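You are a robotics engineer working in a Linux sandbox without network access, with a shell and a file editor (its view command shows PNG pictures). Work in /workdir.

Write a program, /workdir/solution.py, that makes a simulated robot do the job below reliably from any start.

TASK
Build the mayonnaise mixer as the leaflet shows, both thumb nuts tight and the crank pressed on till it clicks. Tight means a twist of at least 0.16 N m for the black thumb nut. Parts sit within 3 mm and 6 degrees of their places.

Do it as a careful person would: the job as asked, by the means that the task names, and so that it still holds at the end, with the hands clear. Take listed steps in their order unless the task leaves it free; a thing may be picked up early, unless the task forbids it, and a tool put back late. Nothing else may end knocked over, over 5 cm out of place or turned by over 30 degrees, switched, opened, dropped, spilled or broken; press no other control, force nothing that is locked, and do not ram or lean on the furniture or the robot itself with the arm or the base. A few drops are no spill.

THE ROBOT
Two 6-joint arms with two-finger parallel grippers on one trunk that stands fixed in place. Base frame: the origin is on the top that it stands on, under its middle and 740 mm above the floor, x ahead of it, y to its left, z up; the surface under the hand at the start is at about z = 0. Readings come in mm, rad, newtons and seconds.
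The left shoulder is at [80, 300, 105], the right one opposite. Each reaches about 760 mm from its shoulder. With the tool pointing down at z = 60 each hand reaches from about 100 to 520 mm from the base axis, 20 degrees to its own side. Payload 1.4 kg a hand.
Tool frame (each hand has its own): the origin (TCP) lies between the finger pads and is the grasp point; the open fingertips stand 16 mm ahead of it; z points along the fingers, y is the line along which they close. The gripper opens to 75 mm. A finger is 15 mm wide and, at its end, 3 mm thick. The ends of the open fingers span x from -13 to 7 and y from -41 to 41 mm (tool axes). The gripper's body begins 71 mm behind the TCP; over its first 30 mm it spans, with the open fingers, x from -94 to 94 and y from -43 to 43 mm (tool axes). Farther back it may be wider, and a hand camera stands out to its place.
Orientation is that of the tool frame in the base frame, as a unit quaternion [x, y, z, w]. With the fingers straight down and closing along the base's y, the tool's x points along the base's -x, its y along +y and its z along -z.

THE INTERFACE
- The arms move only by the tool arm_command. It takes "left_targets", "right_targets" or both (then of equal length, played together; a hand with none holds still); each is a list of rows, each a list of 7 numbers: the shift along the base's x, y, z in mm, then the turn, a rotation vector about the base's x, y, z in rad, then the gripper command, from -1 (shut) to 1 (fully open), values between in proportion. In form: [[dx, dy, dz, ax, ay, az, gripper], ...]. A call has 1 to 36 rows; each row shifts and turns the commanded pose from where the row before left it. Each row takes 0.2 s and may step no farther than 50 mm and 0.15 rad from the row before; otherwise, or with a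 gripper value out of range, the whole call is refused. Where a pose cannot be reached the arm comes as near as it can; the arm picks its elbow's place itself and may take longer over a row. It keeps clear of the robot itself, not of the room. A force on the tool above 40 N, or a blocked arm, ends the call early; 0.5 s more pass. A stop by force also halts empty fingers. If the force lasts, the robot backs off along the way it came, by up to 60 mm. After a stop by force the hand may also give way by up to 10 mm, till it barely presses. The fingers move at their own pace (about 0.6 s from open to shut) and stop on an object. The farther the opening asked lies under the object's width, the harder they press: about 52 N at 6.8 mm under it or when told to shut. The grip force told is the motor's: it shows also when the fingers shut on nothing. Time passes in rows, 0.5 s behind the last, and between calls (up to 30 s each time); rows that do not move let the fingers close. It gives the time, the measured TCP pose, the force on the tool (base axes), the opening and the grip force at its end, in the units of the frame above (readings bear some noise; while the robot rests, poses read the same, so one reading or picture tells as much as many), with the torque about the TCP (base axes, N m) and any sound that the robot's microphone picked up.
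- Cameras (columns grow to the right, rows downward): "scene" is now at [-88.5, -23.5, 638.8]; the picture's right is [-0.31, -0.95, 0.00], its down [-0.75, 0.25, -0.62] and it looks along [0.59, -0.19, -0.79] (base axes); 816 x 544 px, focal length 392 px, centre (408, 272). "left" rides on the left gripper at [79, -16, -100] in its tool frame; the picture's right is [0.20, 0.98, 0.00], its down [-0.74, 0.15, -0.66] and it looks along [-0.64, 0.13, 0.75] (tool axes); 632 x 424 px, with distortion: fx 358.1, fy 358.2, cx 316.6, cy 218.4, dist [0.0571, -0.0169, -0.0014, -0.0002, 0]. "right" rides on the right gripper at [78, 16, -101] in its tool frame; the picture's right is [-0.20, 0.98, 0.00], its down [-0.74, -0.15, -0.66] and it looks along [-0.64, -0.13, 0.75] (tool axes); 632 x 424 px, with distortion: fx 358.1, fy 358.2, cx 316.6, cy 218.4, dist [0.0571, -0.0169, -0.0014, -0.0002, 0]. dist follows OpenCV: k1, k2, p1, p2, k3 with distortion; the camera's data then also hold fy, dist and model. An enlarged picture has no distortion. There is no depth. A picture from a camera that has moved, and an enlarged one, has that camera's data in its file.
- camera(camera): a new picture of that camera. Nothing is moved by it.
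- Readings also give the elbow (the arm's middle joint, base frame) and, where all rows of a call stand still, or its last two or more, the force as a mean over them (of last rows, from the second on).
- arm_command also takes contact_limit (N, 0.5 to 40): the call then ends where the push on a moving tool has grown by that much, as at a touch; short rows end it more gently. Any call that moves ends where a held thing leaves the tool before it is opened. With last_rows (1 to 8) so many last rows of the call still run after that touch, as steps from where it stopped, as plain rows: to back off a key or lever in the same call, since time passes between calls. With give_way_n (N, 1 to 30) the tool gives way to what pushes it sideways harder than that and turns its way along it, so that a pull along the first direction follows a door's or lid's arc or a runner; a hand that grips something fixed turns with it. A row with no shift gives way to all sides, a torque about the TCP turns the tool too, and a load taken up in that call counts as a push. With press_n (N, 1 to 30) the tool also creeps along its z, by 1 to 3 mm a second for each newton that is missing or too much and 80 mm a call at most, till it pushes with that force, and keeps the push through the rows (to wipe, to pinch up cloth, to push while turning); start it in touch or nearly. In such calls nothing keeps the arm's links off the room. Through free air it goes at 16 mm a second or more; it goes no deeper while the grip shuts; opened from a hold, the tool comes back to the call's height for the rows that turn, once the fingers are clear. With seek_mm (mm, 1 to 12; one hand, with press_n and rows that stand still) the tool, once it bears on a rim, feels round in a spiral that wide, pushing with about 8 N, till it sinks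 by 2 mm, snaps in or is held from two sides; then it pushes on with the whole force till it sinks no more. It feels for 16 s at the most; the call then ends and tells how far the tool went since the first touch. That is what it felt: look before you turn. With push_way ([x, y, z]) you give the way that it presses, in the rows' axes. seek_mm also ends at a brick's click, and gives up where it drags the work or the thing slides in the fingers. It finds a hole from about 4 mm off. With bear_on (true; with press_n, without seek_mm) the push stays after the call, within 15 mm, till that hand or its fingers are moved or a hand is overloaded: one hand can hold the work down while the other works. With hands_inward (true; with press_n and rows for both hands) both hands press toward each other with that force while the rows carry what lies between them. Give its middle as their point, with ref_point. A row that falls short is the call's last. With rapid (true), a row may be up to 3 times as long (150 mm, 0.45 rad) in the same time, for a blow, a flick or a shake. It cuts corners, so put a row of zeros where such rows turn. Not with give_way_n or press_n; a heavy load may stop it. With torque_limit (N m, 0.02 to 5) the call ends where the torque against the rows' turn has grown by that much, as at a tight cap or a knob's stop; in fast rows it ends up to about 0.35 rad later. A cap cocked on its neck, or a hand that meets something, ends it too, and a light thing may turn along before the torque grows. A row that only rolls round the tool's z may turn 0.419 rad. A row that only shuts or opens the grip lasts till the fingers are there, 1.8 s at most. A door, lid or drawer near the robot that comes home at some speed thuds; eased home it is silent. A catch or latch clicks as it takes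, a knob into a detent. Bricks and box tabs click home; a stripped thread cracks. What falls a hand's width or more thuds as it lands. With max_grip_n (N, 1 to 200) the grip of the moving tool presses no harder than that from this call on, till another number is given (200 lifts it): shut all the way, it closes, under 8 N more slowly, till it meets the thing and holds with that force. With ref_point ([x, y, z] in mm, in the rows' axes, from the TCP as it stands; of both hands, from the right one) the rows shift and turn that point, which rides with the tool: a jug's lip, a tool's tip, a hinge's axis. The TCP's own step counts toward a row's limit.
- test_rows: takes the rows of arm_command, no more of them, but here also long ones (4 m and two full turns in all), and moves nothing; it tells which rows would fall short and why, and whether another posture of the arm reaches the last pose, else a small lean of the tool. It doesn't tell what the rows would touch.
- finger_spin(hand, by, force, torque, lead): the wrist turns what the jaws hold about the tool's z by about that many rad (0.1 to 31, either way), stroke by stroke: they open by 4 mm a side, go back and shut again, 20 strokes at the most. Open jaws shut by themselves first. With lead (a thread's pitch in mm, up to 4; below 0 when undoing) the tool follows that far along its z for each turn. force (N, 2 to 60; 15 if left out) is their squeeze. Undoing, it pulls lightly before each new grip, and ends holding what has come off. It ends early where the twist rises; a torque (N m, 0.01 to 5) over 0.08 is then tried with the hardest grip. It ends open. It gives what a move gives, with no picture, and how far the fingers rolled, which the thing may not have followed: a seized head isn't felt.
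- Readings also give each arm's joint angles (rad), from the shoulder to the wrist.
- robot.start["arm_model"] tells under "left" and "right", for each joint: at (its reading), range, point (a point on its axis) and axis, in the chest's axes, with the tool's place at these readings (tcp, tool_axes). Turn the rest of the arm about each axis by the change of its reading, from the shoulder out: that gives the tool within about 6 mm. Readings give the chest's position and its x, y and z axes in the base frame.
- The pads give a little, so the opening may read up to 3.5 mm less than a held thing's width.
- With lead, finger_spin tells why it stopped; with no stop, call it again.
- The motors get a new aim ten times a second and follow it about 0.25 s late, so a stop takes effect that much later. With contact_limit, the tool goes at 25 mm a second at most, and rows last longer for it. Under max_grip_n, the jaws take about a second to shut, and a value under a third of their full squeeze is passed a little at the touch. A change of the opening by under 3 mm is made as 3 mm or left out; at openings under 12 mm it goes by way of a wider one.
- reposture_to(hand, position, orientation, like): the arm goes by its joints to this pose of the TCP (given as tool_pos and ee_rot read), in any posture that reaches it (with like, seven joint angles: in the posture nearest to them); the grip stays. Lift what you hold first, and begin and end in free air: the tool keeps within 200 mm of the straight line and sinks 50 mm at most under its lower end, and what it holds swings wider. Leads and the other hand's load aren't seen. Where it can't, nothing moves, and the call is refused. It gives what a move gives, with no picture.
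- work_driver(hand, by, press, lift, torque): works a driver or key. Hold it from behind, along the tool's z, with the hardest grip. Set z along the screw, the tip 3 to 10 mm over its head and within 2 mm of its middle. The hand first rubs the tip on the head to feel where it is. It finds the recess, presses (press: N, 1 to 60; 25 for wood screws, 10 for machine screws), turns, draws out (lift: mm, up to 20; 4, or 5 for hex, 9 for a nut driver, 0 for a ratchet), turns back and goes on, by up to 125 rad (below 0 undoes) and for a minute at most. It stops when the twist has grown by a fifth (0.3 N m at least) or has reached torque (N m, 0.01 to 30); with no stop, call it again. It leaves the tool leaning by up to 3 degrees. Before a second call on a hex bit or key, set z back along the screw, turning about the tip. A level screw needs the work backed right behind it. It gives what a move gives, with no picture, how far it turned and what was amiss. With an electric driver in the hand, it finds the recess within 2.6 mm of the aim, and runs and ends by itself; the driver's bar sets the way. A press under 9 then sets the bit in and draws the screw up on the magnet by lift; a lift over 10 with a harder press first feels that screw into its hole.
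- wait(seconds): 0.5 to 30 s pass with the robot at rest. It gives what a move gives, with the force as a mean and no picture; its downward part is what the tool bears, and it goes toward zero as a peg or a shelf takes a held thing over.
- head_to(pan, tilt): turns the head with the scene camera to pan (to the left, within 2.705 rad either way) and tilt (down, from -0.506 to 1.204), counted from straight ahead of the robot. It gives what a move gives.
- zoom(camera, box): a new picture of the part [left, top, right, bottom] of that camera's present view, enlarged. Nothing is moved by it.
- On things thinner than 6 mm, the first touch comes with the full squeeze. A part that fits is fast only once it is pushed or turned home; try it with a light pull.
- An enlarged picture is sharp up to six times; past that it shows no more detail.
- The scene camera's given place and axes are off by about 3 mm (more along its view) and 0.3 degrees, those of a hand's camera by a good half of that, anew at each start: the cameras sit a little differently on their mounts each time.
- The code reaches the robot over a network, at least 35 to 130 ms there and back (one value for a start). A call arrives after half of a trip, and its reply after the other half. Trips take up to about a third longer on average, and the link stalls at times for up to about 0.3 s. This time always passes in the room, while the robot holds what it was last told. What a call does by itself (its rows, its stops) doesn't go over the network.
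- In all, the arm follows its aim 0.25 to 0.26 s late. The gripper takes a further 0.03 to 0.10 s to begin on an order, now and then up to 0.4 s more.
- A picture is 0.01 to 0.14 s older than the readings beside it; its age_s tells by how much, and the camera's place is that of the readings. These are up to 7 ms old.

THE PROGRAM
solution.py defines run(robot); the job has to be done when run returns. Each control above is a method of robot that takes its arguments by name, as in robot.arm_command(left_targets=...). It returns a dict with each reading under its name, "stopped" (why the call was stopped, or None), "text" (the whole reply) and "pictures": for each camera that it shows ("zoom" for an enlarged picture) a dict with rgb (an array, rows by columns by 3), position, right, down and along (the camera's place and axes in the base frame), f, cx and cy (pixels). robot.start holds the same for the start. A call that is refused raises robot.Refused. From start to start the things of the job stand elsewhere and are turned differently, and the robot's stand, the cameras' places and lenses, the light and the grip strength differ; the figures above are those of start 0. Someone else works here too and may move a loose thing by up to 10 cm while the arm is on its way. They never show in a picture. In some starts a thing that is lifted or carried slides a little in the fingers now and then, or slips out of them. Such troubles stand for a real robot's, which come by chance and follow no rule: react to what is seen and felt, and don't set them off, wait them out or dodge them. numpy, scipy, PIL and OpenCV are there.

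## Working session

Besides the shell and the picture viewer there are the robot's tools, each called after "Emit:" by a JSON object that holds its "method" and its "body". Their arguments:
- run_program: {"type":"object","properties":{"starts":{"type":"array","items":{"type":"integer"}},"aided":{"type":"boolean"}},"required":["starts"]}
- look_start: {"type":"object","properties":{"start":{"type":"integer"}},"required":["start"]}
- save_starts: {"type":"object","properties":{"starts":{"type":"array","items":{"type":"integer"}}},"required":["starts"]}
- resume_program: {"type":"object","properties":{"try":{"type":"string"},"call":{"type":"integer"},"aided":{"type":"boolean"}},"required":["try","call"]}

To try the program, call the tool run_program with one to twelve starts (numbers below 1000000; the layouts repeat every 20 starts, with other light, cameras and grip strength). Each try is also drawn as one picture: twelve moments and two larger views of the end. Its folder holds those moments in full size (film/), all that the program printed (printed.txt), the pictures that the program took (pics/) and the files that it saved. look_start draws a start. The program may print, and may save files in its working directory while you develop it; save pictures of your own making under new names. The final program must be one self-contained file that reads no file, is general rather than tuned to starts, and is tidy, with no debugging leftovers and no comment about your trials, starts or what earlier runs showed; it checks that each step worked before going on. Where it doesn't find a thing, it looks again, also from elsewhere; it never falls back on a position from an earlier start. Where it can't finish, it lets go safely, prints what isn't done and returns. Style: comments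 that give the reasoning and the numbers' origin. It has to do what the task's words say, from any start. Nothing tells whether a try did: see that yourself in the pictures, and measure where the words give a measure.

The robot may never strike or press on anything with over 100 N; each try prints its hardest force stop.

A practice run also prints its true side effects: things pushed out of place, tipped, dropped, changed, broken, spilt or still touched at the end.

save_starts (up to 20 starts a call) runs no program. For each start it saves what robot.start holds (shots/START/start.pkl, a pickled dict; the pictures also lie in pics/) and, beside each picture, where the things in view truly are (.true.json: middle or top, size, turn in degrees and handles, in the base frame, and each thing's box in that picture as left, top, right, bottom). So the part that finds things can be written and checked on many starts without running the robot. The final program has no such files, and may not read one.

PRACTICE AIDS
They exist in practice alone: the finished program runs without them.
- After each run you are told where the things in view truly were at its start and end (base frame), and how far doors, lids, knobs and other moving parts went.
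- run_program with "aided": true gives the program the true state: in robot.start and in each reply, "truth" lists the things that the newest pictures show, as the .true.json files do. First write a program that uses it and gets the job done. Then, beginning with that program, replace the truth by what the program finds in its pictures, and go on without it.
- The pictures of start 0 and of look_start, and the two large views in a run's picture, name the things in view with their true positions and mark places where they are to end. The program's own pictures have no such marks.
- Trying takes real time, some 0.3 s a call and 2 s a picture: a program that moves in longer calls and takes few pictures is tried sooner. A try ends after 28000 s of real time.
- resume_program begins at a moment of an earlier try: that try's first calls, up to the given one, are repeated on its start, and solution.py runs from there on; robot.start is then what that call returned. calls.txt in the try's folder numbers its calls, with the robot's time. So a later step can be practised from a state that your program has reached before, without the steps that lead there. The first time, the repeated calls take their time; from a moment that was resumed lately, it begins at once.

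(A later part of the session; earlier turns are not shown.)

```bash
cd /workdir/dev; cat p2_vision.py p3_kin.py; cat devlog.py run_dev.py ex2.py brief.sh; cat /tmp/ed.py
```

```text
from p1_geom import *  #DEV


# ------------------------------------------------------------------ pictures

WAYS = 8            # edge directions told apart in a search


def camera_pose(data):
    return true_up(pose(data["position"], np.c_[data["right"], data["down"], data["along"]]))


class Picture:
    """A picture without distortion; camera is the Body whose pose it was taken from."""

    def __init__(self, data, camera):
        self.rgb, self.camera = data["rgb"], camera
        # Pixel centres lie at whole numbers here, half a pixel from the camera's count.
        self.f, self.centre = data["f"], np.array([data["cx"], data["cy"]]) - 0.5
        self.size = np.array(self.rgb.shape[1::-1])
        if "dist" in data:
            # A 5 % longer lens keeps the straightened picture free of empty borders.
            lens, straight = (np.array([[fx, 0, self.centre[0]], [0, fy, self.centre[1]], [0, 0, 1]])
                              for fx, fy in ((self.f, data["fy"]), (1.05 * self.f,) * 2))
            grid = cv2.initUndistortRectifyMap(lens, np.array(data["dist"], float), None, straight,
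                                               self.rgb.shape[1::-1], cv2.CV_32FC1)
            self.rgb = cv2.remap(self.rgb, *grid, cv2.INTER_CUBIC, borderMode=cv2.BORDER_REPLICATE)
            self.f *= 1.05
        # On a log scale an edge counts the same in the light and in the shade.
        self.log = cv2.GaussianBlur(np.log(self.rgb.astype(np.float32) + 25), (0, 0), 0.8)
        self.maps = {}

    def project(self, points):
        p = apply(inv(self.camera.T), points)
        return self.centre + self.f * p[..., :2] / np.maximum(p[..., 2:], 1)

    def ray(self, pixel):
        return self.camera.T[:3, :3] @ np.r_[(np.asarray(pixel) - self.centre) / self.f, 1]

    def shows(self, points, border=3):
        uv = self.project(points)
        return ((uv > border) & (uv < self.size - 1 - border)).all(-1) & \
               (apply(inv(self.camera.T), points)[..., 2] > 20)

    def pixel(self, point):
        """The width of a pixel at that point, in mm."""
        return apply(inv(self.camera.T), point)[..., 2] / self.f

    def normals(self, points, directions):
        along = unit(self.project(points + 0.05 * directions) - self.project(points))
        return np.c_[-along[:, 1], along[:, 0]]

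    def sample(self, image, uv):
        flat = uv.reshape(len(uv), -1, 2).astype(np.float32)
        out = cv2.remap(image, flat, None, cv2.INTER_LINEAR, borderMode=cv2.BORDER_REPLICATE)
        return out.reshape(uv.shape[:-1] + image.shape[2:])

    def crossings(self, uv, normals, reach, keep=5):
        """The strongest edges that cross each normal within reach: offsets (px) and strengths (0..1)."""
        offsets = np.arange(-reach - 2, reach + 3)
        along = np.c_[normals[:, 1], -normals[:, 0]]
        grid = uv[:, None, None] + offsets[:, None, None] * normals[:, None, None] \
            + np.array([-1.5, 0, 1.5])[:, None] * along[:, None, None]
        strip = self.sample(self.log, grid)
        across = norm((strip[:, 2:] - strip[:, :-2]).mean(2), axis=-1) / 2
        askew = norm(strip[:, 1:-1, 2] - strip[:, 1:-1, 0], axis=-1) / 3
        before, here, after = across[:, :-2], across[:, 1:-1], across[:, 2:]
        peak = (here > before) & (here >= after)
        shift = 0.5 * (before - after) / np.minimum(before - 2 * here + after, -1e-9)
        # Grain gives slopes of about 0.01 a pixel; an edge that runs askew is another edge.
        strength = peak * here ** 2 / (here ** 2 + 0.03 ** 2 + (2.5 * askew[:, 1:-1]) ** 2)
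        best = np.argsort(-strength, axis=1)[:, :keep]
        return (np.take_along_axis(offsets[2:-2] + shift.clip(-1, 1), best, 1),
                np.take_along_axis(strength, best, 1))

    def edge_maps(self, shrink):
        """For each direction, how much an edge runs that way nearby. Clutter, which has edges of
        all directions, comes out as naught."""
        if shrink not in self.maps:
            small = cv2.resize(self.log, None, fx=1 / shrink, fy=1 / shrink, interpolation=cv2.INTER_AREA)
            gx, gy = (cv2.Scharr(small, -1, i, 1 - i) / 32 for i in (1, 0))
            xx, yy, xy = (gx * gx).sum(2), (gy * gy).sum(2), (gx * gy).sum(2)
            way = np.arctan2(2 * xy, xx - yy) / 2
            strength = (xx + yy) / (xx + yy + 0.04 ** 2)
            maps = np.array([cv2.GaussianBlur(cv2.dilate(strength * np.cos(way - k * np.pi / WAYS) ** 10,
                                                         np.ones((2, 2))), (0, 0), 0.7) for k in range(WAYS)])
            self.maps[shrink] = maps - maps.mean(0)
        return self.maps[shrink]


def hidden(points, eye, blockers):
    out = np.zeros(len(points), bool)
    for other in blockers:
        back = inv(other.T)
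        out[~out] = other.shape.hides(apply(back, points[~out]), apply(back, eye), other.grow)
    return out


def visible_edges(body, picture, blockers, spacing=3.0, border=3):
    """The points of the body's edges that this picture can show, some spacing pixels apart
    (in the body's frame), and their directions."""
    T, eye = body.T, picture.camera.T[:3, 3]
    edges = body.shape.edges(apply(inv(T), eye))
    points, directions = apply(T, edges[:, :3]), edges[:, 3:] @ T[:3, :3].T
    seen_length = norm(np.cross(directions, unit(points - eye)), axis=1)
    share = np.minimum(body.shape.pitch * seen_length / np.maximum(picture.pixel(points), 1e-3) / spacing, 1)
    keep = picture.shows(points, border) & (np.diff(np.floor(np.cumsum(share)), prepend=0) > 0)
    keep[keep] = ~hidden(points[keep], eye, [body] + [b for b in blockers if b is not body])
    return edges[keep]


class Match:
    """The edges found round one body's edges in one picture."""

    def __init__(self, body, picture, blockers, reach):
        self.body, self.picture = body, picture
        self.edges = visible_edges(body, picture, blockers)
        if len(self.edges):
            points = apply(body.T, self.edges[:, :3])
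            self.uv = picture.project(points)
            self.normals = picture.normals(points, self.edges[:, 3:] @ body.T[:3, :3].T)
            self.offsets, self.strengths = picture.crossings(self.uv, self.normals, reach)

    def misses(self, blur):
        """The points, how far (px) the likely edge lies from each, and how sure that is."""
        points = apply(self.body.T, self.edges[:, :3])
        miss = self.offsets - ((self.picture.project(points) - self.uv) * self.normals).sum(1)[:, None]
        weight = self.strengths * np.exp(-0.5 * (miss / blur) ** 2)
        total = weight.sum(1)
        return points, (weight * miss).sum(1) / (total + 1e-9), total / (total + 0.15)

    def gradient(self, points):
        """How far the points cross their normals in the picture for each mm of shift in the room."""
        C = self.picture.camera.T
        p = apply(inv(C), points)
        g = np.c_[self.normals, -(self.normals * p[:, :2]).sum(1) / p[:, 2]] * (self.picture.f / p[:, 2:])
        return g @ C[:3, :3].T


def loose(shift, tilt, z=None, yaw=None):
    """A covariance for a pose: mm and degrees; z and yaw, about the room's upright, may differ."""
    return np.diag(np.r_[shift, shift, shift if z is None else z,
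                         deg([tilt, tilt, tilt if yaw is None else yaw])] ** 2 + 1e-10)


def fit(pictures, bodies, free, blockers, reach=8, expected=None):
    """Move the free frames till the bodies' edges lie on those in the pictures.

    free maps each frame to the covariance of its pose about the expected one (by default, where
    it is now). reach is how many pixels off the edges may be at first; each round halves it.
    Returns the covariances left, and for each body the share of its edges that were found and
    their number."""
    frames = list(free)
    expected = {f: (expected or {}).get(f, f.local) for f in frames}
    prior = [np.linalg.inv(free[f]) for f in frames]
    blur = reach / 2
    while True:
        matches = [Match(b, p, blockers, int(2.5 * blur + 1.5)) for p in pictures for b in bodies]
        matches = [m for m in matches if len(m.edges)]
        for width in (blur, blur * 0.85, blur * 0.7, blur * 0.6):
            H, g = np.zeros((6 * len(frames),) * 2), np.zeros(6 * len(frames))
            for i, f in enumerate(frames):
                at = slice(6 * i, 6 * i + 6)
                H[at, at] = prior[i]
                g[at] = prior[i] @ step_to(f.T, expected[f] if f.parent is None else f.parent.T @ expected[f])
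            for m in matches:
                points, miss, sure = m.misses(width)
                slope = m.gradient(points)
                J = np.hstack([np.c_[slope, np.cross(points - f.T[:3, 3], slope)]
                               * (m.body.rides_on(f) - m.picture.camera.rides_on(f)) for f in frames])
                # Neighbouring points err alike, so each counts as if it were 1.5 px unsure, or more;
                # and however many there are, they can't place a thing better than its form is known.
                slack = m.body.shape.slack / m.picture.pixel(points)
                weighted = J.T * (sure / (max(1.5, 1.5 * width) ** 2 + slack ** 2 * len(points) / 2))
                H += weighted @ J
                g += weighted @ miss
            step = np.linalg.solve(H, g)
            changes = [inv(f.T) @ moved(f.T, step[6 * i:6 * i + 6]) for i, f in enumerate(frames)]
            for f, change in zip(frames, changes):
                f.local = true_up(f.local @ change)
        if blur < 1.3:
            break
        blur = max(blur / 2, 1.2)
    found = {b: np.concatenate([m.misses(0.8)[2] for m in matches if m.body is b] + [[]]) for b in bodies}
    cov = np.linalg.inv(H)
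    return ({f: cov[6 * i:6 * i + 6, 6 * i:6 * i + 6] for i, f in enumerate(frames)},
            {b: (s.mean() if len(s) else 0.0, len(s)) for b, s in found.items()})


def slide(maps, uv, layers, reach):
    """The mean of maps[layer] at the points uv, for every shift of up to reach pixels.
    The layers count about alike, however many points each has."""
    total = np.zeros((len(maps),) + (2 * reach + 1,) * 2, np.float32)
    height, width = maps.shape[1:]
    for (u, v), k in zip(np.round(uv).astype(int) - reach, layers):
        u0, v0, u1, v1 = max(u, 0), max(v, 0), min(u + 2 * reach + 1, width), min(v + 2 * reach + 1, height)
        if u1 > u0 and v1 > v0:
            total[k, v0 - v:v1 - v, u0 - u:u1 - u] += maps[k, v0:v1, u0:u1]
    counts = np.bincount(layers, minlength=len(maps))
    weights = 1 / (counts + 0.5 * counts.mean())
    return np.tensordot(weights, total, 1) / (weights @ counts)


def way_of(normals):
    return np.round(np.arctan2(normals[:, 1], normals[:, 0]) * WAYS / np.pi).astype(int) % WAYS


def aim_camera(picture, frame, bodies, blockers, doubt, tries=4):
    """Poses of the frame that carries the camera, drawn from the covariance doubt, at which the
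    bodies' edges lie best on the picture's; the best first."""
    start, camera, rng = frame.T, inv(frame.T) @ picture.camera.T, np.random.default_rng(0)
    edges = [(b.T, visible_edges(b, picture, blockers, 6)) for b in bodies]
    points = np.concatenate([apply(T, e[:, :3]) for T, e in edges])
    directions = np.concatenate([e[:, 3:] @ T[:3, :3].T for T, e in edges])
    if len(points) < 20:
        return []
    every, shrink = len(points) // 250 + 1, 3
    points, layers = points[::every], way_of(picture.normals(points, directions))[::every]
    maps = np.pad(picture.edge_maps(shrink), ((0, 0), (20, 20), (20, 20)))
    counts = np.bincount(layers)
    weights = 1 / (counts + 0.5 * counts.mean())[layers]

    def aimed(T, reach):
        """Each drawn pose is also turned about the camera, which only slides the picture."""
        C = T @ camera
        p = apply(inv(C), points)
        uv = (picture.centre + picture.f * p[:, :2] / np.maximum(p[:, 2:], 1) + 0.5) // shrink + 20
        u, v = uv.clip(10, np.array(maps.shape[:0:-1]) - 11).astype(int).T[:, :, None, None]
        shifts = np.arange(-reach, reach + 1)
        score = np.tensordot(weights, maps[layers[:, None, None], v + shifts[:, None], u + shifts], 1)
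        v, u = shifts[list(np.unravel_index(score.argmax(), score.shape))] * shrink / picture.f
        return score.max(), C @ turn([v, -u, 0]) @ inv(camera)

    found, centres = [], [start]
    for spread, count, reach in ((1.2, 500, 8), (0.4, 40, 3), (0.15, 30, 2)):
        found += [aimed(moved(T, step), reach) for T in centres
                  for step in spread * rng.multivariate_normal(np.zeros(6), doubt, count)]
        centres = []
        for _, T in sorted(found, key=lambda item: -item[0]):
            if len(centres) < 8 and all(norm(step_to(T, other) * [1, 1, 1, 200, 200, 200]) > 8 for other in centres):
                centres.append(T)
    return centres[:tries]
from p2_vision import *  #DEV


# ------------------------------------------------------------------ an arm's geometry
# Lengths from robot.start["arm_model"], turned back to the posture with all links square.

SHOULDERS = {"left": np.array([60.0, 300.0, 105.0]), "right": np.array([60.0, -300.0, 105.0])}
SHOULDER_OUT, UPPER_ARM, FOREARM, FOREARM_UP, WRIST = 20.0, 264.0, 245.0, 60.0, 74.0
TCP_IN_WRIST = np.array([44.0, 0.0, 166.3])     # tool axes: the fingers stand off the roll axis
LOWEST = np.array([-2.583, -1.536, 0.035, -1.536, 0.035, -2.059])
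HIGHEST = np.array([3.019, 2.059, 3.054, 1.536, 3.107, 2.059])
TOOL_IN_ROLL = np.c_[-Z, Y, X]


def about(axis, angles):
    """The turn about that axis, for one angle or an array of them."""
    K, a = np.cross(np.eye(3), axis), np.asarray(angles)[..., None, None]
    return np.eye(3) + np.sin(a) * K + (1 - np.cos(a)) * (K @ K)


def links(q, base):
    """Frames of the upper arm, the forearm, the wrist and the tool, for one or many postures."""
    q = np.asarray(q, float)
    q1, q2, q3, q4, q5, q6 = np.moveaxis(q, -1, 0)
    waist = about(Z, q1)
    upper, fore, wrist = (waist @ about(Y, a) for a in (q2, q2 + q3 - np.pi / 2, q2 + q3 + q4 - np.pi / 2))
    tool = wrist @ about(Z, np.pi / 2 - q5) @ about(X, q6) @ TOOL_IN_ROLL
    shoulder = base + waist @ (SHOULDER_OUT * X)
    elbow = shoulder + upper @ (UPPER_ARM * Z)
    centre = elbow + fore @ [FOREARM, 0, FOREARM_UP] + wrist @ (WRIST * X)
    T = np.zeros((4,) + q.shape[:-1] + (4, 4))
    T[..., :3, :3] = upper, fore, wrist, tool
    T[..., :3, 3] = shoulder, elbow, centre, centre + tool @ TCP_IN_WRIST
    T[..., 3, 3] = 1
    return T


def inverse(T, base):
    """The posture (elbow up) for one or many tool poses; NaN where the arm is too short."""
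    R = T[..., :3, :3]
    centre = T[..., :3, 3] - R @ TCP_IN_WRIST - base
    q1 = np.arctan2(centre[..., 1], centre[..., 0])
    M = about(Z, -q1) @ R @ TOOL_IN_ROLL.T
    pitch = np.arctan2(-M[..., 2, 0], M[..., 0, 0])
    q5 = np.pi / 2 - np.arcsin(M[..., 1, 0].clip(-1, 1))
    q6 = np.arctan2(-M[..., 1, 2], M[..., 1, 1])
    out = np.hypot(centre[..., 0], centre[..., 1]) - SHOULDER_OUT - WRIST * np.cos(pitch)
    up = centre[..., 2] + WRIST * np.sin(pitch)
    fore, span = np.hypot(FOREARM, FOREARM_UP), np.hypot(out, up)
    cos = (span ** 2 - UPPER_ARM ** 2 - fore ** 2) / (2 * UPPER_ARM * fore)
    bend = np.arccos(np.where(abs(cos) < 1, cos, np.nan))
    q2 = np.arctan2(out, up) - np.arctan2(fore * np.sin(bend), UPPER_ARM + fore * np.cos(bend))
    q3 = bend + np.arctan2(FOREARM_UP, FOREARM)
    return np.stack([q1, q2, q3, pitch - q2 - q3 + np.pi / 2, q5, q6], -1)


def jacobian(q):
    """The tool's step (mm, rad) for each joint's rad."""
    T, *others = links(q + 1e-5 * np.eye(7, 6, -1), np.zeros(3))[3]
    return np.array([step_to(T, other) for other in others]).T / 1e-5


def room_in_joints(q):
    """How far the tightest joint is from its end; below naught where there is no such posture."""
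    return np.nan_to_num(np.minimum(q - LOWEST, HIGHEST - q).min(-1), nan=-1)


# ------------------------------------------------------------------ an arm's bulk
# Measured in the scene camera's pictures of the arm; tool axes unless told otherwise.

TIP = 16.0                                      # the fingertips stand this far ahead of the TCP
# Along a finger, from its tip back: z, the x of its slanted edge, and its thickness.
FINGER = np.array([(TIP, -6, 2.8), (-12, -30, 7), (-38, -53, 18), (-56, -95, 26), (-80, -95, 26)])
FINGER_EDGE = 6.3                               # the x of its straight edge, which faces the camera


def finger_balls():
    """Balls that fill the finger on the +y side, with its pad at y = 0."""
    balls = []
    for z in (14.6, 11.5, 8, 4, -1, -7, -14, -23, -34, -48, -66):
        back, thick = (np.interp(-z, -FINGER[:, 0], FINGER[:, k]) for k in (1, 2))
        r = thick / 2
        balls += [(x, r, z, r) for x in np.linspace(back + r, FINGER_EDGE - r, 4 if z > 10 else 5)]
    return np.array(balls)


def finger_outline(side):
    """The outline of a finger as its hand's camera sees it."""
    points = [(6.6, 25.8, -56.4), (6.8, 7.1, -11.5), (6.1, 2.8, 15.8), (6.1, 0, 15.8), (-5.9, 0, 15.8),
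              (-30, 0.75, -12.3), (-53, 2.4, -38.3)]
    shape = Shape(slack=0.05).path(*np.array(points) * [1, side, 1])
    shape.skin = np.array(points)
    return shape


FINGER_BALLS = finger_balls()
# All but the fingers are given 4 mm more than they measure, since nothing aims them.
BALLS_ON_LINKS = (
    np.array([(0, 0, z, 48) for z in (90, 150, 210, 264)], float),
    np.array([(30, 0, 55, 55)] + [(x, 0, 60, 42) for x in (85, 135, 185)], float),
    np.array([(-74, 0, 0, 48), (-35, 0, 25, 42), (0, 0, 38, 42), (0, 0, 0, 38)], float),
    np.array([(x, y, -80, 21) for x in (-82, -56, -30, -5) for y in (-28, 0, 28)]
             + [(-44, 0, -108, 36), (-44, 0, -138, 36), (-84, 0, -108, 24)], float))


def hand_balls(opening, camera):
    """The gripper's balls at that opening, with the camera on its stalk."""
    finger = FINGER_BALLS + [0, opening / 2, 0, 0]
    housing = camera[:3, 3] - 19 * camera[:3, 2]
    stalk = np.c_[np.linspace((0, 0, -120), housing, 7)[:-1], np.full(6, 11)]
    return np.r_[finger, finger * [1, -1, 1, 1], BALLS_ON_LINKS[3], stalk, [[*housing, 25]]]
"""development only: logs"""
import pickle, os, time, numpy as np, cv2
ON=[True]; N=[0]; T0=time.time(); CALLS=[]
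def trace(arm,rows,aim,options):
    r=arm.reply; s=arm.side
    CALLS.append(dict(t=r['time_s'],n=len(rows),aim=np.array(aim),read=arm.read.copy(),lags=arm.lags.copy(),F=r[s+'_ft_force'],M=r[s+'_torque'],opening=arm.opening,T=arm.tool.T,text=r['text'][:0],stopped=r['stopped']))
    extra=[l for l in r['text'].splitlines() if any(w in l.lower() for w in('sound','click','thud','crack','hear'))]
    if abs(aim-arm.read).max()>.07 and len(rows)<36: print('   SHORT',(aim-arm.read).round(3),[l for l in r['text'].splitlines() if not l.startswith(('left_','right_','chest','head','time_s'))])
    if extra: print('   SOUND',extra)
def record(tag,pictures,bodies,blockers):
    if not ON[0]: return
    from dbg import overlay
    os.makedirs('looks',exist_ok=True); N[0]+=1
    data=dict(tag=tag,pictures=[dict(jpg=cv2.imencode('.jpg',p.rgb,[cv2.IMWRITE_JPEG_QUALITY,97])[1],f=p.f,centre=p.centre,T=p.camera.T,cam=p.camera.name) for p in pictures],
              bodies={b.name:b.T for b in bodies},arm=[(b.T,b.shape.balls) for b in blockers if b.name.endswith(' arm')])
    pickle.dump(data,open('looks/%03d_%s.pkl'%(N[0],tag.replace(' ','_')),'wb'))
    return N[0]
def save(): pickle.dump(CALLS,open('calls.pkl','wb'))
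class Counting:
    """wraps the robot: counts calls, for resume_program"""
    def __init__(s,robot): s._r=robot; s.start=robot.start; s.Refused=robot.Refused; s.n=0; s.last=robot.start; s.truth={}
    def __getattr__(s,name):
        f=getattr(s._r,name)
        def call(**k):
            s.n+=1; r=f(**k); s.last=r if 'time_s' in r else s.last
            for t in r.get('truth') or []: s.truth.setdefault(s.n,[]).append(t)
            return r
        return call
def _shared(robot):
    from p4_parts import KINDS
    d={'robot':robot}
    for k,v in KINDS.items(): d['kind '+k]=v; d['shape '+k]=v.shape
    return d
def checkpoint(job,name):
    robot=job.robot; ids={id(v):k for k,v in _shared(robot).items()}
    class P(pickle.Pickler):
        def persistent_id(s,o): return ids.get(id(o))
    job.arm.take(robot.wait(seconds=0.5))
    for a in (job.arm,job.watcher): a.reply={k:v for k,v in dict(a.reply).items() if k!='pictures'}
    os.makedirs('/workdir/states',exist_ok=True)
    key=state_key(robot.last)
    with open('/workdir/states/%s.pkl'%key,'wb') as f: P(f).dump((job,robot.n))
    print('== %s  call %d  t %.0f  real %.0f'%(name,robot.n,robot.last['time_s'],time.time()-T0),flush=True)
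def state_key(r): return '%.1f_%.0f'%(r['time_s'],1000*r['left_joint angles'][1])
def restore(robot):
    import glob
    sh=_shared(robot)
    class U(pickle.Unpickler):
        def persistent_load(s,k): return sh[k]
    t=robot.start['time_s']; fs=glob.glob('/workdir/states/*.pkl')
    def cost(f):
        a,b=os.path.basename(f)[:-4].split('_'); return abs(float(a)-t)+abs(float(b)-1000*robot.start['left_joint angles'][1])
    f=min(fs,key=cost); print('restoring',f,cost(f))
    job,robot.n=U(open(f,'rb')).load(); print('joint mismatch',(job.arm.read-np.delete(robot.start['right_joint angles'],2)).round(3))
    for a in (job.arm,job.watcher):
        if hasattr(a,'fixes'):
            from p5_arm import links,SHOULDERS,deg
            read,T=a.read,a.tool.T; a.error,a.unsure=np.zeros(9),np.diag(np.r_[deg([1,1,1,4,4,4]),20,20,20]**2)
            for q,o in a.fixes: a.read=q; a.tool.T=links(q+o,SHOULDERS[a.side])[3]; a.learn_offset()
            a.read=read; a.tool.T=T; a.learn_offset(); del a.fixes; print(a.error)
    from p4_parts import parts_in_order
    for p,new in zip(job.parts,parts_in_order(job.stand)): p.seat=new.seat; p.__dict__.update({k:v for k,v in new.__dict__.items() if k not in p.__dict__})
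    job.arm.__dict__.setdefault("grip",job.arm.opening); job.arm.__dict__.setdefault("clicked",False)
    job.arm.take(robot.start); return job
import sys; sys.path.insert(0,'/workdir/dev')
from p9_job import *
import devlog, pickle, traceback
np.set_printoptions(linewidth=200,suppress=True,precision=3)
def run(robot):
    robot=devlog.Counting(robot)
    try:
        if robot.start['time_s']>0: job=devlog.restore(robot); import ex2; ex2.go(job)
        else: job=Job(robot); job.get_ready()
        job.build()
        checkpoint(job,'end')
        job.withdraw()
        print('LEFT',[p.name for p in job.parts if not p.done])
    except Exception: traceback.print_exc(file=sys.stdout)
    devlog.save(); pickle.dump(robot.truth,open('truth.pkl','wb'))
from p9_job import *
def go(job):
    arm=job.arm; nut=[p for p in job.parts if p.name=='left thumb nut'][0]
    if abs(job.robot.start['time_s']-953.2)<1:
        st,door=longest_stroke(job,nut)
        arm.follow(arm.inverse(up(0)@st[:door+1])); job.back_off()
#!/bin/sh
# brief.sh RUN : the events of a run
grep -v "bring\|trim\|  part \[\|    look \|lower \|stroke \|lined up\|grasp \[\|opening \|tries \|SHORT" /workdir/runs/$1/printed.txt | sed 's/the commanded pose is now the measured one//; s/stopped in row . (right hand): //' | cut -c1-${2:-150}
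def sub(f,a,b,n=1):
    f='/workdir/dev/'+f
    s=open(f).read(); assert s.count(a)>=1,(f,a); open(f,'w').write(s.replace(a,b) if n==0 else s.replace(a,b,n))
def between(f,a,b,new):
    f='/workdir/dev/'+f
    s=open(f).read(); i=s.index(a); j=s.index(b,i) if b else len(s); open(f,'w').write(s[:i]+new+s[j:])
```

```bash
cd /workdir; cat /tmp/mock.py; ls runs/026_start1 runs/026_start1/* | head -40; ls start0/pics shots/0 | head -30
```

```text
"""kinematic mock: mock.py 'range(20)' seed [v]"""
import sys,io,contextlib,traceback; sys.path.insert(0,'/tmp')
from tplan import *
import p9_job, p5_arm, p7_bench
from p9_job import *
p9_job.checkpoint=lambda *a:None; p5_arm.trace=lambda *a:None
np.set_printoptions(linewidth=200,suppress=True,precision=2)
class Fake:
    class Refused(Exception): pass
    def __init__(s,start): s.start=start; s.r={k:v for k,v in start.items() if k!='pictures'}; s.t=0; s.n=0; s.worst={}; s.width=0
    def arm_command(s,right_targets,**o):
        job=s.job; arm=job.arm; s.n+=1; qs=[]
        for row in right_targets:
            assert norm(row[:3])<=50 and norm(row[3:6])<=.15 and -1<=row[6]<=1,row
            s.cmd=moved(s.cmd,np.array(row[:6])); q=inverse(s.cmd,SHOULDERS['right']); assert np.isfinite(q).all(); qs.append(q)
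        s.t+=.2*len(right_targets)+.6
        op=(row[6]+1)*37.5
        if op<1: op=s.width-.7
        if o.get('push'): pass
        skip=[job.current] if job.current else []
        g=np.array(gaps(job,arm,np.array(qs)+arm.offset,max(op,arm.opening),skip))[:2].min(1)
        where=[f.name for f in traceback.extract_stack() if f.filename.endswith('p9_job.py')][2:4]
        if g.min()<-.5 and 'lower' not in where: key=(job.current.name if job.current else '',*where); s.worst[key]=np.minimum(s.worst.get(key,99),g).round(1)
        r=dict(s.r); r['right_joint angles']=np.insert(q,2,0); r['right_opening']=op; r['stopped']=None; r['time_s']=s.t; r['right_ft_force']=[0,0,0]
        down=job.current and job.current.height<.1 and op<30
        r['right_torque']=[0,0,.4 if down else 0]
        if 'torque_limit' in o and down: r['stopped']='torque'
        return r
class MJob(Job):
    current=None
    def look(s,subjects=(),point=None,guess=None):
        s.seen={b:1 for b in s.things()}; s.robot.pics+=1+2*(point is not None); rng=s.rng
        s.arm.offset=s.off0+deg(rng.normal(0,[.1,.1,.1,.4,.3,.3])); s.arm.place_tool()
        for p in subjects:
            if p is s.arm.held and not getattr(p,'shook',0): p.T=moved(p.T,np.r_[rng.normal(0,.7,3),deg(rng.normal(0,1,3))]); p.shook=1
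            if guess and p in guess: p.T=guess[p]
    def take(s,part,grasp,width): s.robot.width=width; part.shook=0; s.moves+=1; super().take(part,grasp,width)
    def set_down(s,part,stop):
        super().set_down(part,stop); part.T=moved(part.T,np.r_[s.rng.normal(0,2,2),0,0,0,deg(s.rng.normal(0,3))])
    def press_home(s,c): s.arm.clicked=True; s.arm.follow(s.arm.line(up(-c.height)@s.arm.tool.T))
    def see_let_go(s,p): p.T=s.over_seat(p,6*(p.kind is KINDS['nut']))[0]@turn(-X*0); p.T=p.place@up(p.height)@turn(Z*rotvec(inv(p.place)@p.T)[2]); s.robot.pics+=3
    def take_stock(s,w): s.travel(PARK)
    def build_in(s,p):
        s.current=p; s.moves=0; t=time.time()
        try: super().build_in(p)
        except Upset as e: s.log.append(f'!{p.name}: {e} ({[f.name for f in traceback.extract_tb(e.__traceback__)][2:5]})'); raise
        if s.moves>1: s.log.append(f'{p.name} x{s.moves}')
        if time.time()-t>20: s.log.append(f'[{p.name} {time.time()-t:.0f}s]')
def go(s,seed,v=False,off=None):
    w=world(s); r=Fake(w.robot.start); job=MJob(r); r.job=job; r.pics=0; job.rng=rng=np.random.default_rng(seed*100+s); job.log=[]
    for a,b in ((job.board,w.board),(job.stand,w.stand),(job.leaflet,w.leaflet)): a.T=b.T
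    job.fixtures=[job.stand,job.foot,job.board,job.rack,job.leaflet,job.rests,job.room]
    for a,b in zip(job.parts,w.parts):
        a.T,a.known=b.T,b.known
    for p in job.parts:
        if not p.known: p.T=pose((500,-560,12)); p.known=True
    job.off0=job.arm.offset=deg(rng.uniform(-1,1,6)*[.7,.7,.7,5,5,5]) if off is None else deg(np.array(off))
    job.arm.lags[:]=0; job.arm.place_tool(); r.cmd=links(job.arm.read,SHOULDERS['right'])[3]
    job.watcher.read=WATCH; job.watcher.opening=3; job.watcher.place_tool()
    t=time.time()
    with contextlib.redirect_stdout(sys.stdout if v else io.StringIO()):
        try: job.travel(PARK); job.build(); job.withdraw()
        except Exception: job.log.append(traceback.format_exc())
    print(s,np.degrees(job.off0[3:]).round(1),'OK' if all(p.done for p in job.parts) else 'FAILED',f'sim {r.t:.0f} calls {r.n} pics {r.pics} cpu {time.time()-t:.0f}','; '.join(job.log),{k:list(map(float,g)) for k,g in r.worst.items()},flush=True)
if __name__=='__main__':
    for s in eval(sys.argv[1]): go(s,int(sys.argv[2]),'v' in sys.argv[3:],eval(sys.argv[3]) if sys.argv[3:] and sys.argv[3]!='v' else None)
runs/026_start1/calls.pkl
runs/026_start1/calls.txt
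runs/026_start1/film.png
runs/026_start1/printed.txt
runs/026_start1/solution.py
runs/026_start1/truth.pkl

runs/026_start1:
calls.pkl
calls.txt
film
film.png
looks
pics
printed.txt
solution.py
truth.pkl

runs/026_start1/film:
00_0s.png
01_65s.png
02_116s.png
03_169s.png
04_245s.png
05_341s.png
06_540s.png
07_752s.png
08_934s.png
09_1095s.png
10_1363s.png
11_1544s.png

runs/026_start1/looks:
001_survey.pkl
002_three_views.pkl
003_jar.pkl
004_jar.pkl
005_jar.pkl
006_jar.pkl
007_jar.pkl
shots/0:
pics
start.pkl

start0/pics:
000_left.json
000_left.png
000_right.json
000_right.png
000_scene.json
000_scene.png
```

```bash
cd /workdir; dev/brief.sh 026_start1 200 | tail -60; ls runs/*/ | grep -i leaf | head; ls /tmp/*.png /tmp/*.jpg | head -60
```

```text
      twist 7 0.23 0.07 [2.5, -0.8, 0.5]
      twist 8 0.17 0.04 [3.4, 1.3, 1.7]
      twist 9 0.03 0.07 [0.4, 0.6, -6.3]
      twist 10 0.37 0.02 [1.5, -0.8, -4.7]
The left thumb nut took a twist of 0.37 N m.
== right thumb nut  call 573  t 961  real 1201
== right thumb nut carried  call 593  t 992  real 1235
   seated [ 0.62 -0.96  5.77 -0.    0.02  2.11] [5.88 0.02]
      twist 7 0.08 0.04 [2.3, -0.2, 1.5]
      twist 8 0.22 0.05 [2.1, -0.9, 1.1]
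      twist 9 0.3 0.07 [2.2, -1.2, 1.5]
The right thumb nut took a twist of 0.30 N m.
== crank  call 714  t 1281  real 1798
== crank again  call 740  t 1328  real 1845
== crank carried  call 757  t 1352  real 1865
      push 12 1.9 [0.1, -0.1, 8.6] False
      push 20 -2.0 [1.1, 0.1, 17.4] False
      push 26 -4.6 [1.5, 0.4, 20.8] False
   SOUND ['heard: snap']
      push 31 -6.2 [0.6, 1.5, 27.4] True
   seated [-1.46  0.3   1.53 -0.02 -0.01  0.04] [2.14 0.04]
== funnel  call 785  t 1384  real 1915
== funnel carried  call 800  t 1409  real 1939
   seated [ 1.4  -0.69 -0.26 -0.01 -0.    2.36] [1.58 0.01]
== drip pin  call 820  t 1432  real 1967
== drip pin carried  call 836  t 1458  real 1989
      wriggle 12 12.6
      seek None ['the right tool went since the first touch: [-0.8, 0.1, -2.0]']
drip pin: the drip pin isn't where it was
== drip pin  call 860  t 1508  real 2084
drip pin: something is in the hand's way
== drip pin  call 867  t 1524  real 2112
   drip pin 0.85 [ 358. -523.   18.] 87 True
drip pin: the drip pin isn't where it was
== drip pin  call 887  t 1544  real 2157
Traceback (most recent call last):
  File "solution.py", line 10, in run
    job.build()
    ~~~~~~~~~^^
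  File "/workdir/dev/p9_job.py", line 411, in build
    self.free_hand()
    ~~~~~~~~~~~~~~^^
  File "/workdir/dev/p9_job.py", line 131, in free_hand
    arm.relax()
    ~~~~~~~~~^^
  File "/workdir/dev/p5_arm.py", line 156, in relax
    self.send([self.read + self.lags.mean(0)], **options)
    ~~~~~~~~~^^^^^^^^^^^^^^^^^^^^^^^^^^^^^^^^^^^^^^^^^^^^
  File "/workdir/dev/p5_arm.py", line 123, in send
    self.take(self.robot.arm_command(**{self.side + "_targets": np.array(rows[i:i + 36]).tolist()}, **options))
              ~~~~~~~~~~~~~~~~~~~~~~^^^^^^^^^^^^^^^^^^^^^^^^^^^^^^^^^^^^^^^^^^^^^^^^^^^^^^^^^^^^^^^^^^^^^^^^^^
  File "/workdir/dev/devlog.py", line 25, in call
    s.n+=1; r=f(**k); s.last=r if 'time_s' in r else s.last
              ~^^^^^
Refused: row 6 steps farther than a row can; nothing moved
/tmp/s.jpg
/tmp/s2.jpg
/tmp/sheet0.jpg
/tmp/sheet1.jpg
/tmp/sheet2.jpg
/tmp/sheet3.jpg
/tmp/sheet4.jpgls: cannot access '/tmp/*.png': No such file or directory
```

View /workdir/runs/026_start1/film.png

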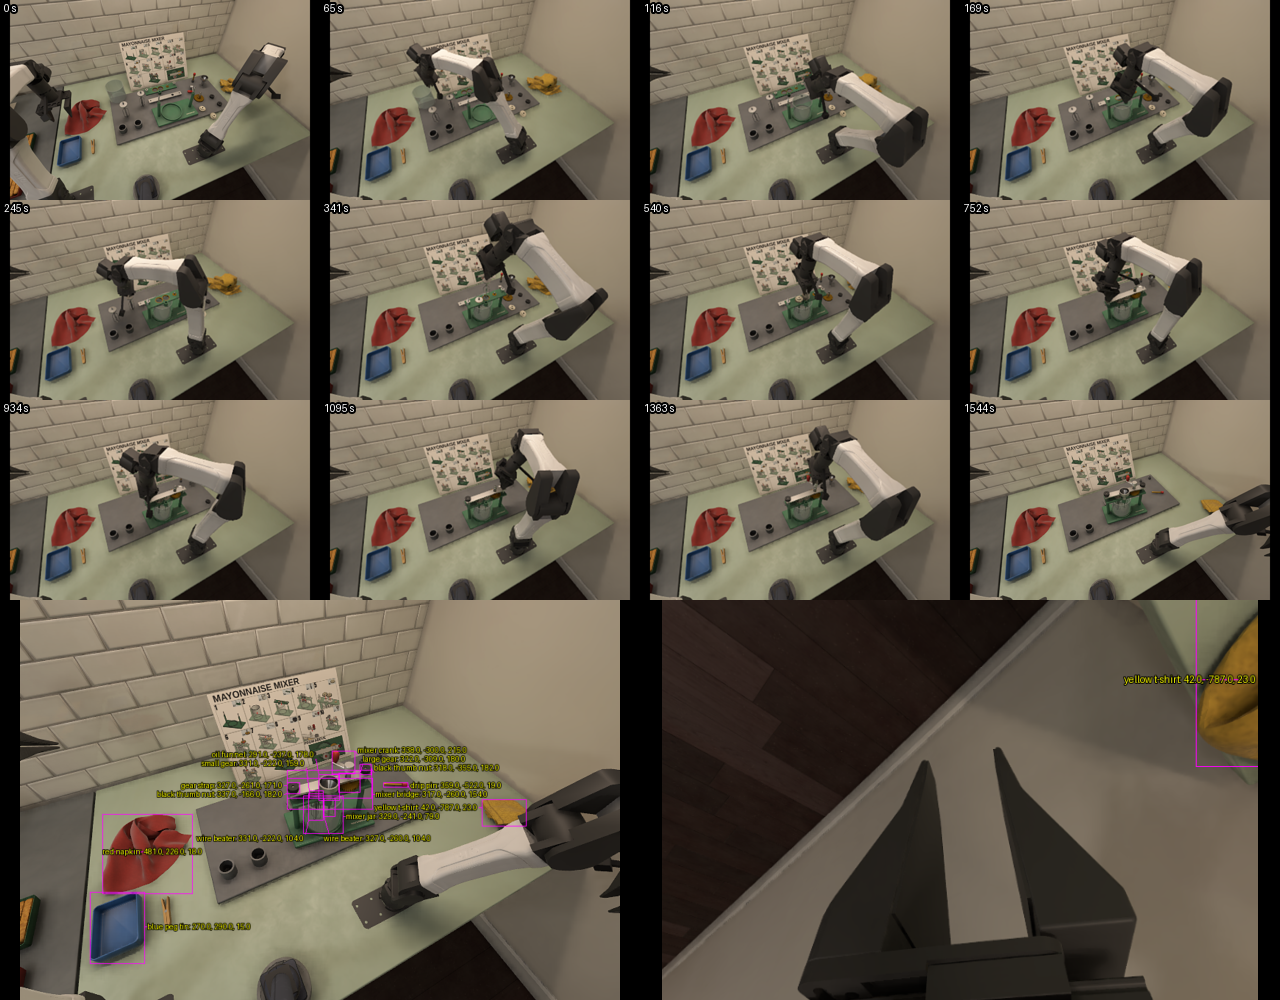

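```bash
cd /workdir; ls runs | head -40; ls runs/002*/pics runs/003*/pics | head -70; ls *.png *.jpg dev/*.png dev/*.jpg 2>/dev/null
```

```text
002_start0
003_start0
004_start0
005_start0
006_start4
007_start4
008_start0
008_start1
008_start12
008_start2
008_start3
008_start5
008_start7
008_start9
009_start3
010_start3
011_start3
012_start3
013_start3
014_start3
015_start3
016_start3
017_start3
018_start3
019_start3
020_start3
021_start3
022_start3
023_start3
024_start3
025_start3
026_start1
026_start2
runs/002_start0/pics:
000_left.json
000_left.png
000_right.json
000_right.png
000_scene.json
000_scene.png
001_zoom.json
001_zoom.png
002_zoom.json
002_zoom.png
003_zoom.json
003_zoom.png
004_zoom.json
004_zoom.png
005_zoom.json
005_zoom.png
006_zoom.json
006_zoom.png
007_zoom.json
007_zoom.png
008_zoom.json
008_zoom.png
009_zoom.json
009_zoom.png
010_zoom.json
010_zoom.png
011_zoom.json
011_zoom.png
012_zoom.json
012_zoom.png

runs/003_start0/pics:
000_left.json
000_left.png
000_right.json
000_right.png
000_scene.json
000_scene.png
001_zoom.json
001_zoom.png
007_scene.json
007_scene.png
008_left.json
008_left.png
009_zoom.json
009_zoom.png
011_left.json
011_left.png
013_zoom.json
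013_zoom.png
014_zoom.json
014_zoom.png
015_zoom.json
015_zoom.png
```

```bash
cd /workdir; python -c "
import cv2,glob,numpy as np
fs=sorted(glob.glob('runs/002_start0/pics/*zoom.png'))[:12]
ims=[cv2.resize(cv2.imread(f),(408,272)) for f in fs]
while len(ims)%4: ims.append(ims[0]*0)
cv2.imwrite('/tmp/s.jpg',np.vstack([np.hstack(ims[i:i+4]) for i in range(0,len(ims),4)]))"
```

```text
(no output)
```

View /tmp/s.jpg

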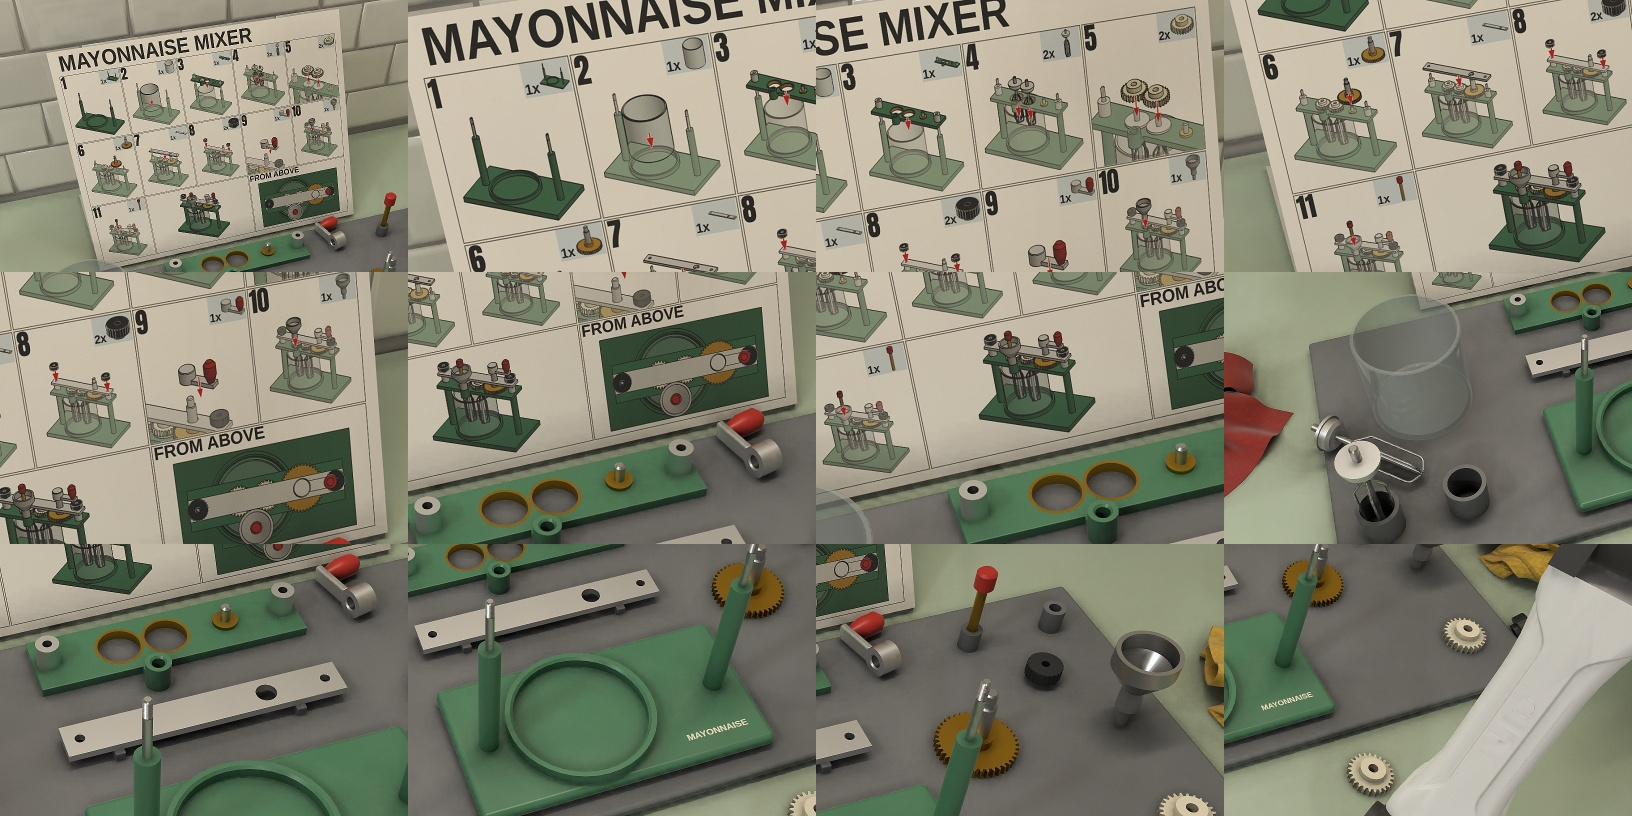

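```bash
cd /workdir; python -c "
import cv2,glob,numpy as np
a=cv2.imread('runs/002_start0/pics/007_zoom.png'); print(a.shape)
c=a[80:350,300:580]
cv2.imwrite('/tmp/s.jpg',cv2.resize(c,None,fx=4,fy=4,interpolation=cv2.INTER_CUBIC))"; cat runs/002_start0/pics/007_zoom.json
```

```text
(544, 816, 3)
{"position": [-88.5, -23.5, 638.8], "right": [-0.3127, -0.9498, 0.0], "down": [-0.7467, 0.2458, -0.6181], "along": [0.5871, -0.1933, -0.7861], "f": 2666.8, "cx": 530.4, "cy": 761.6, "age_s": 0.044}
```

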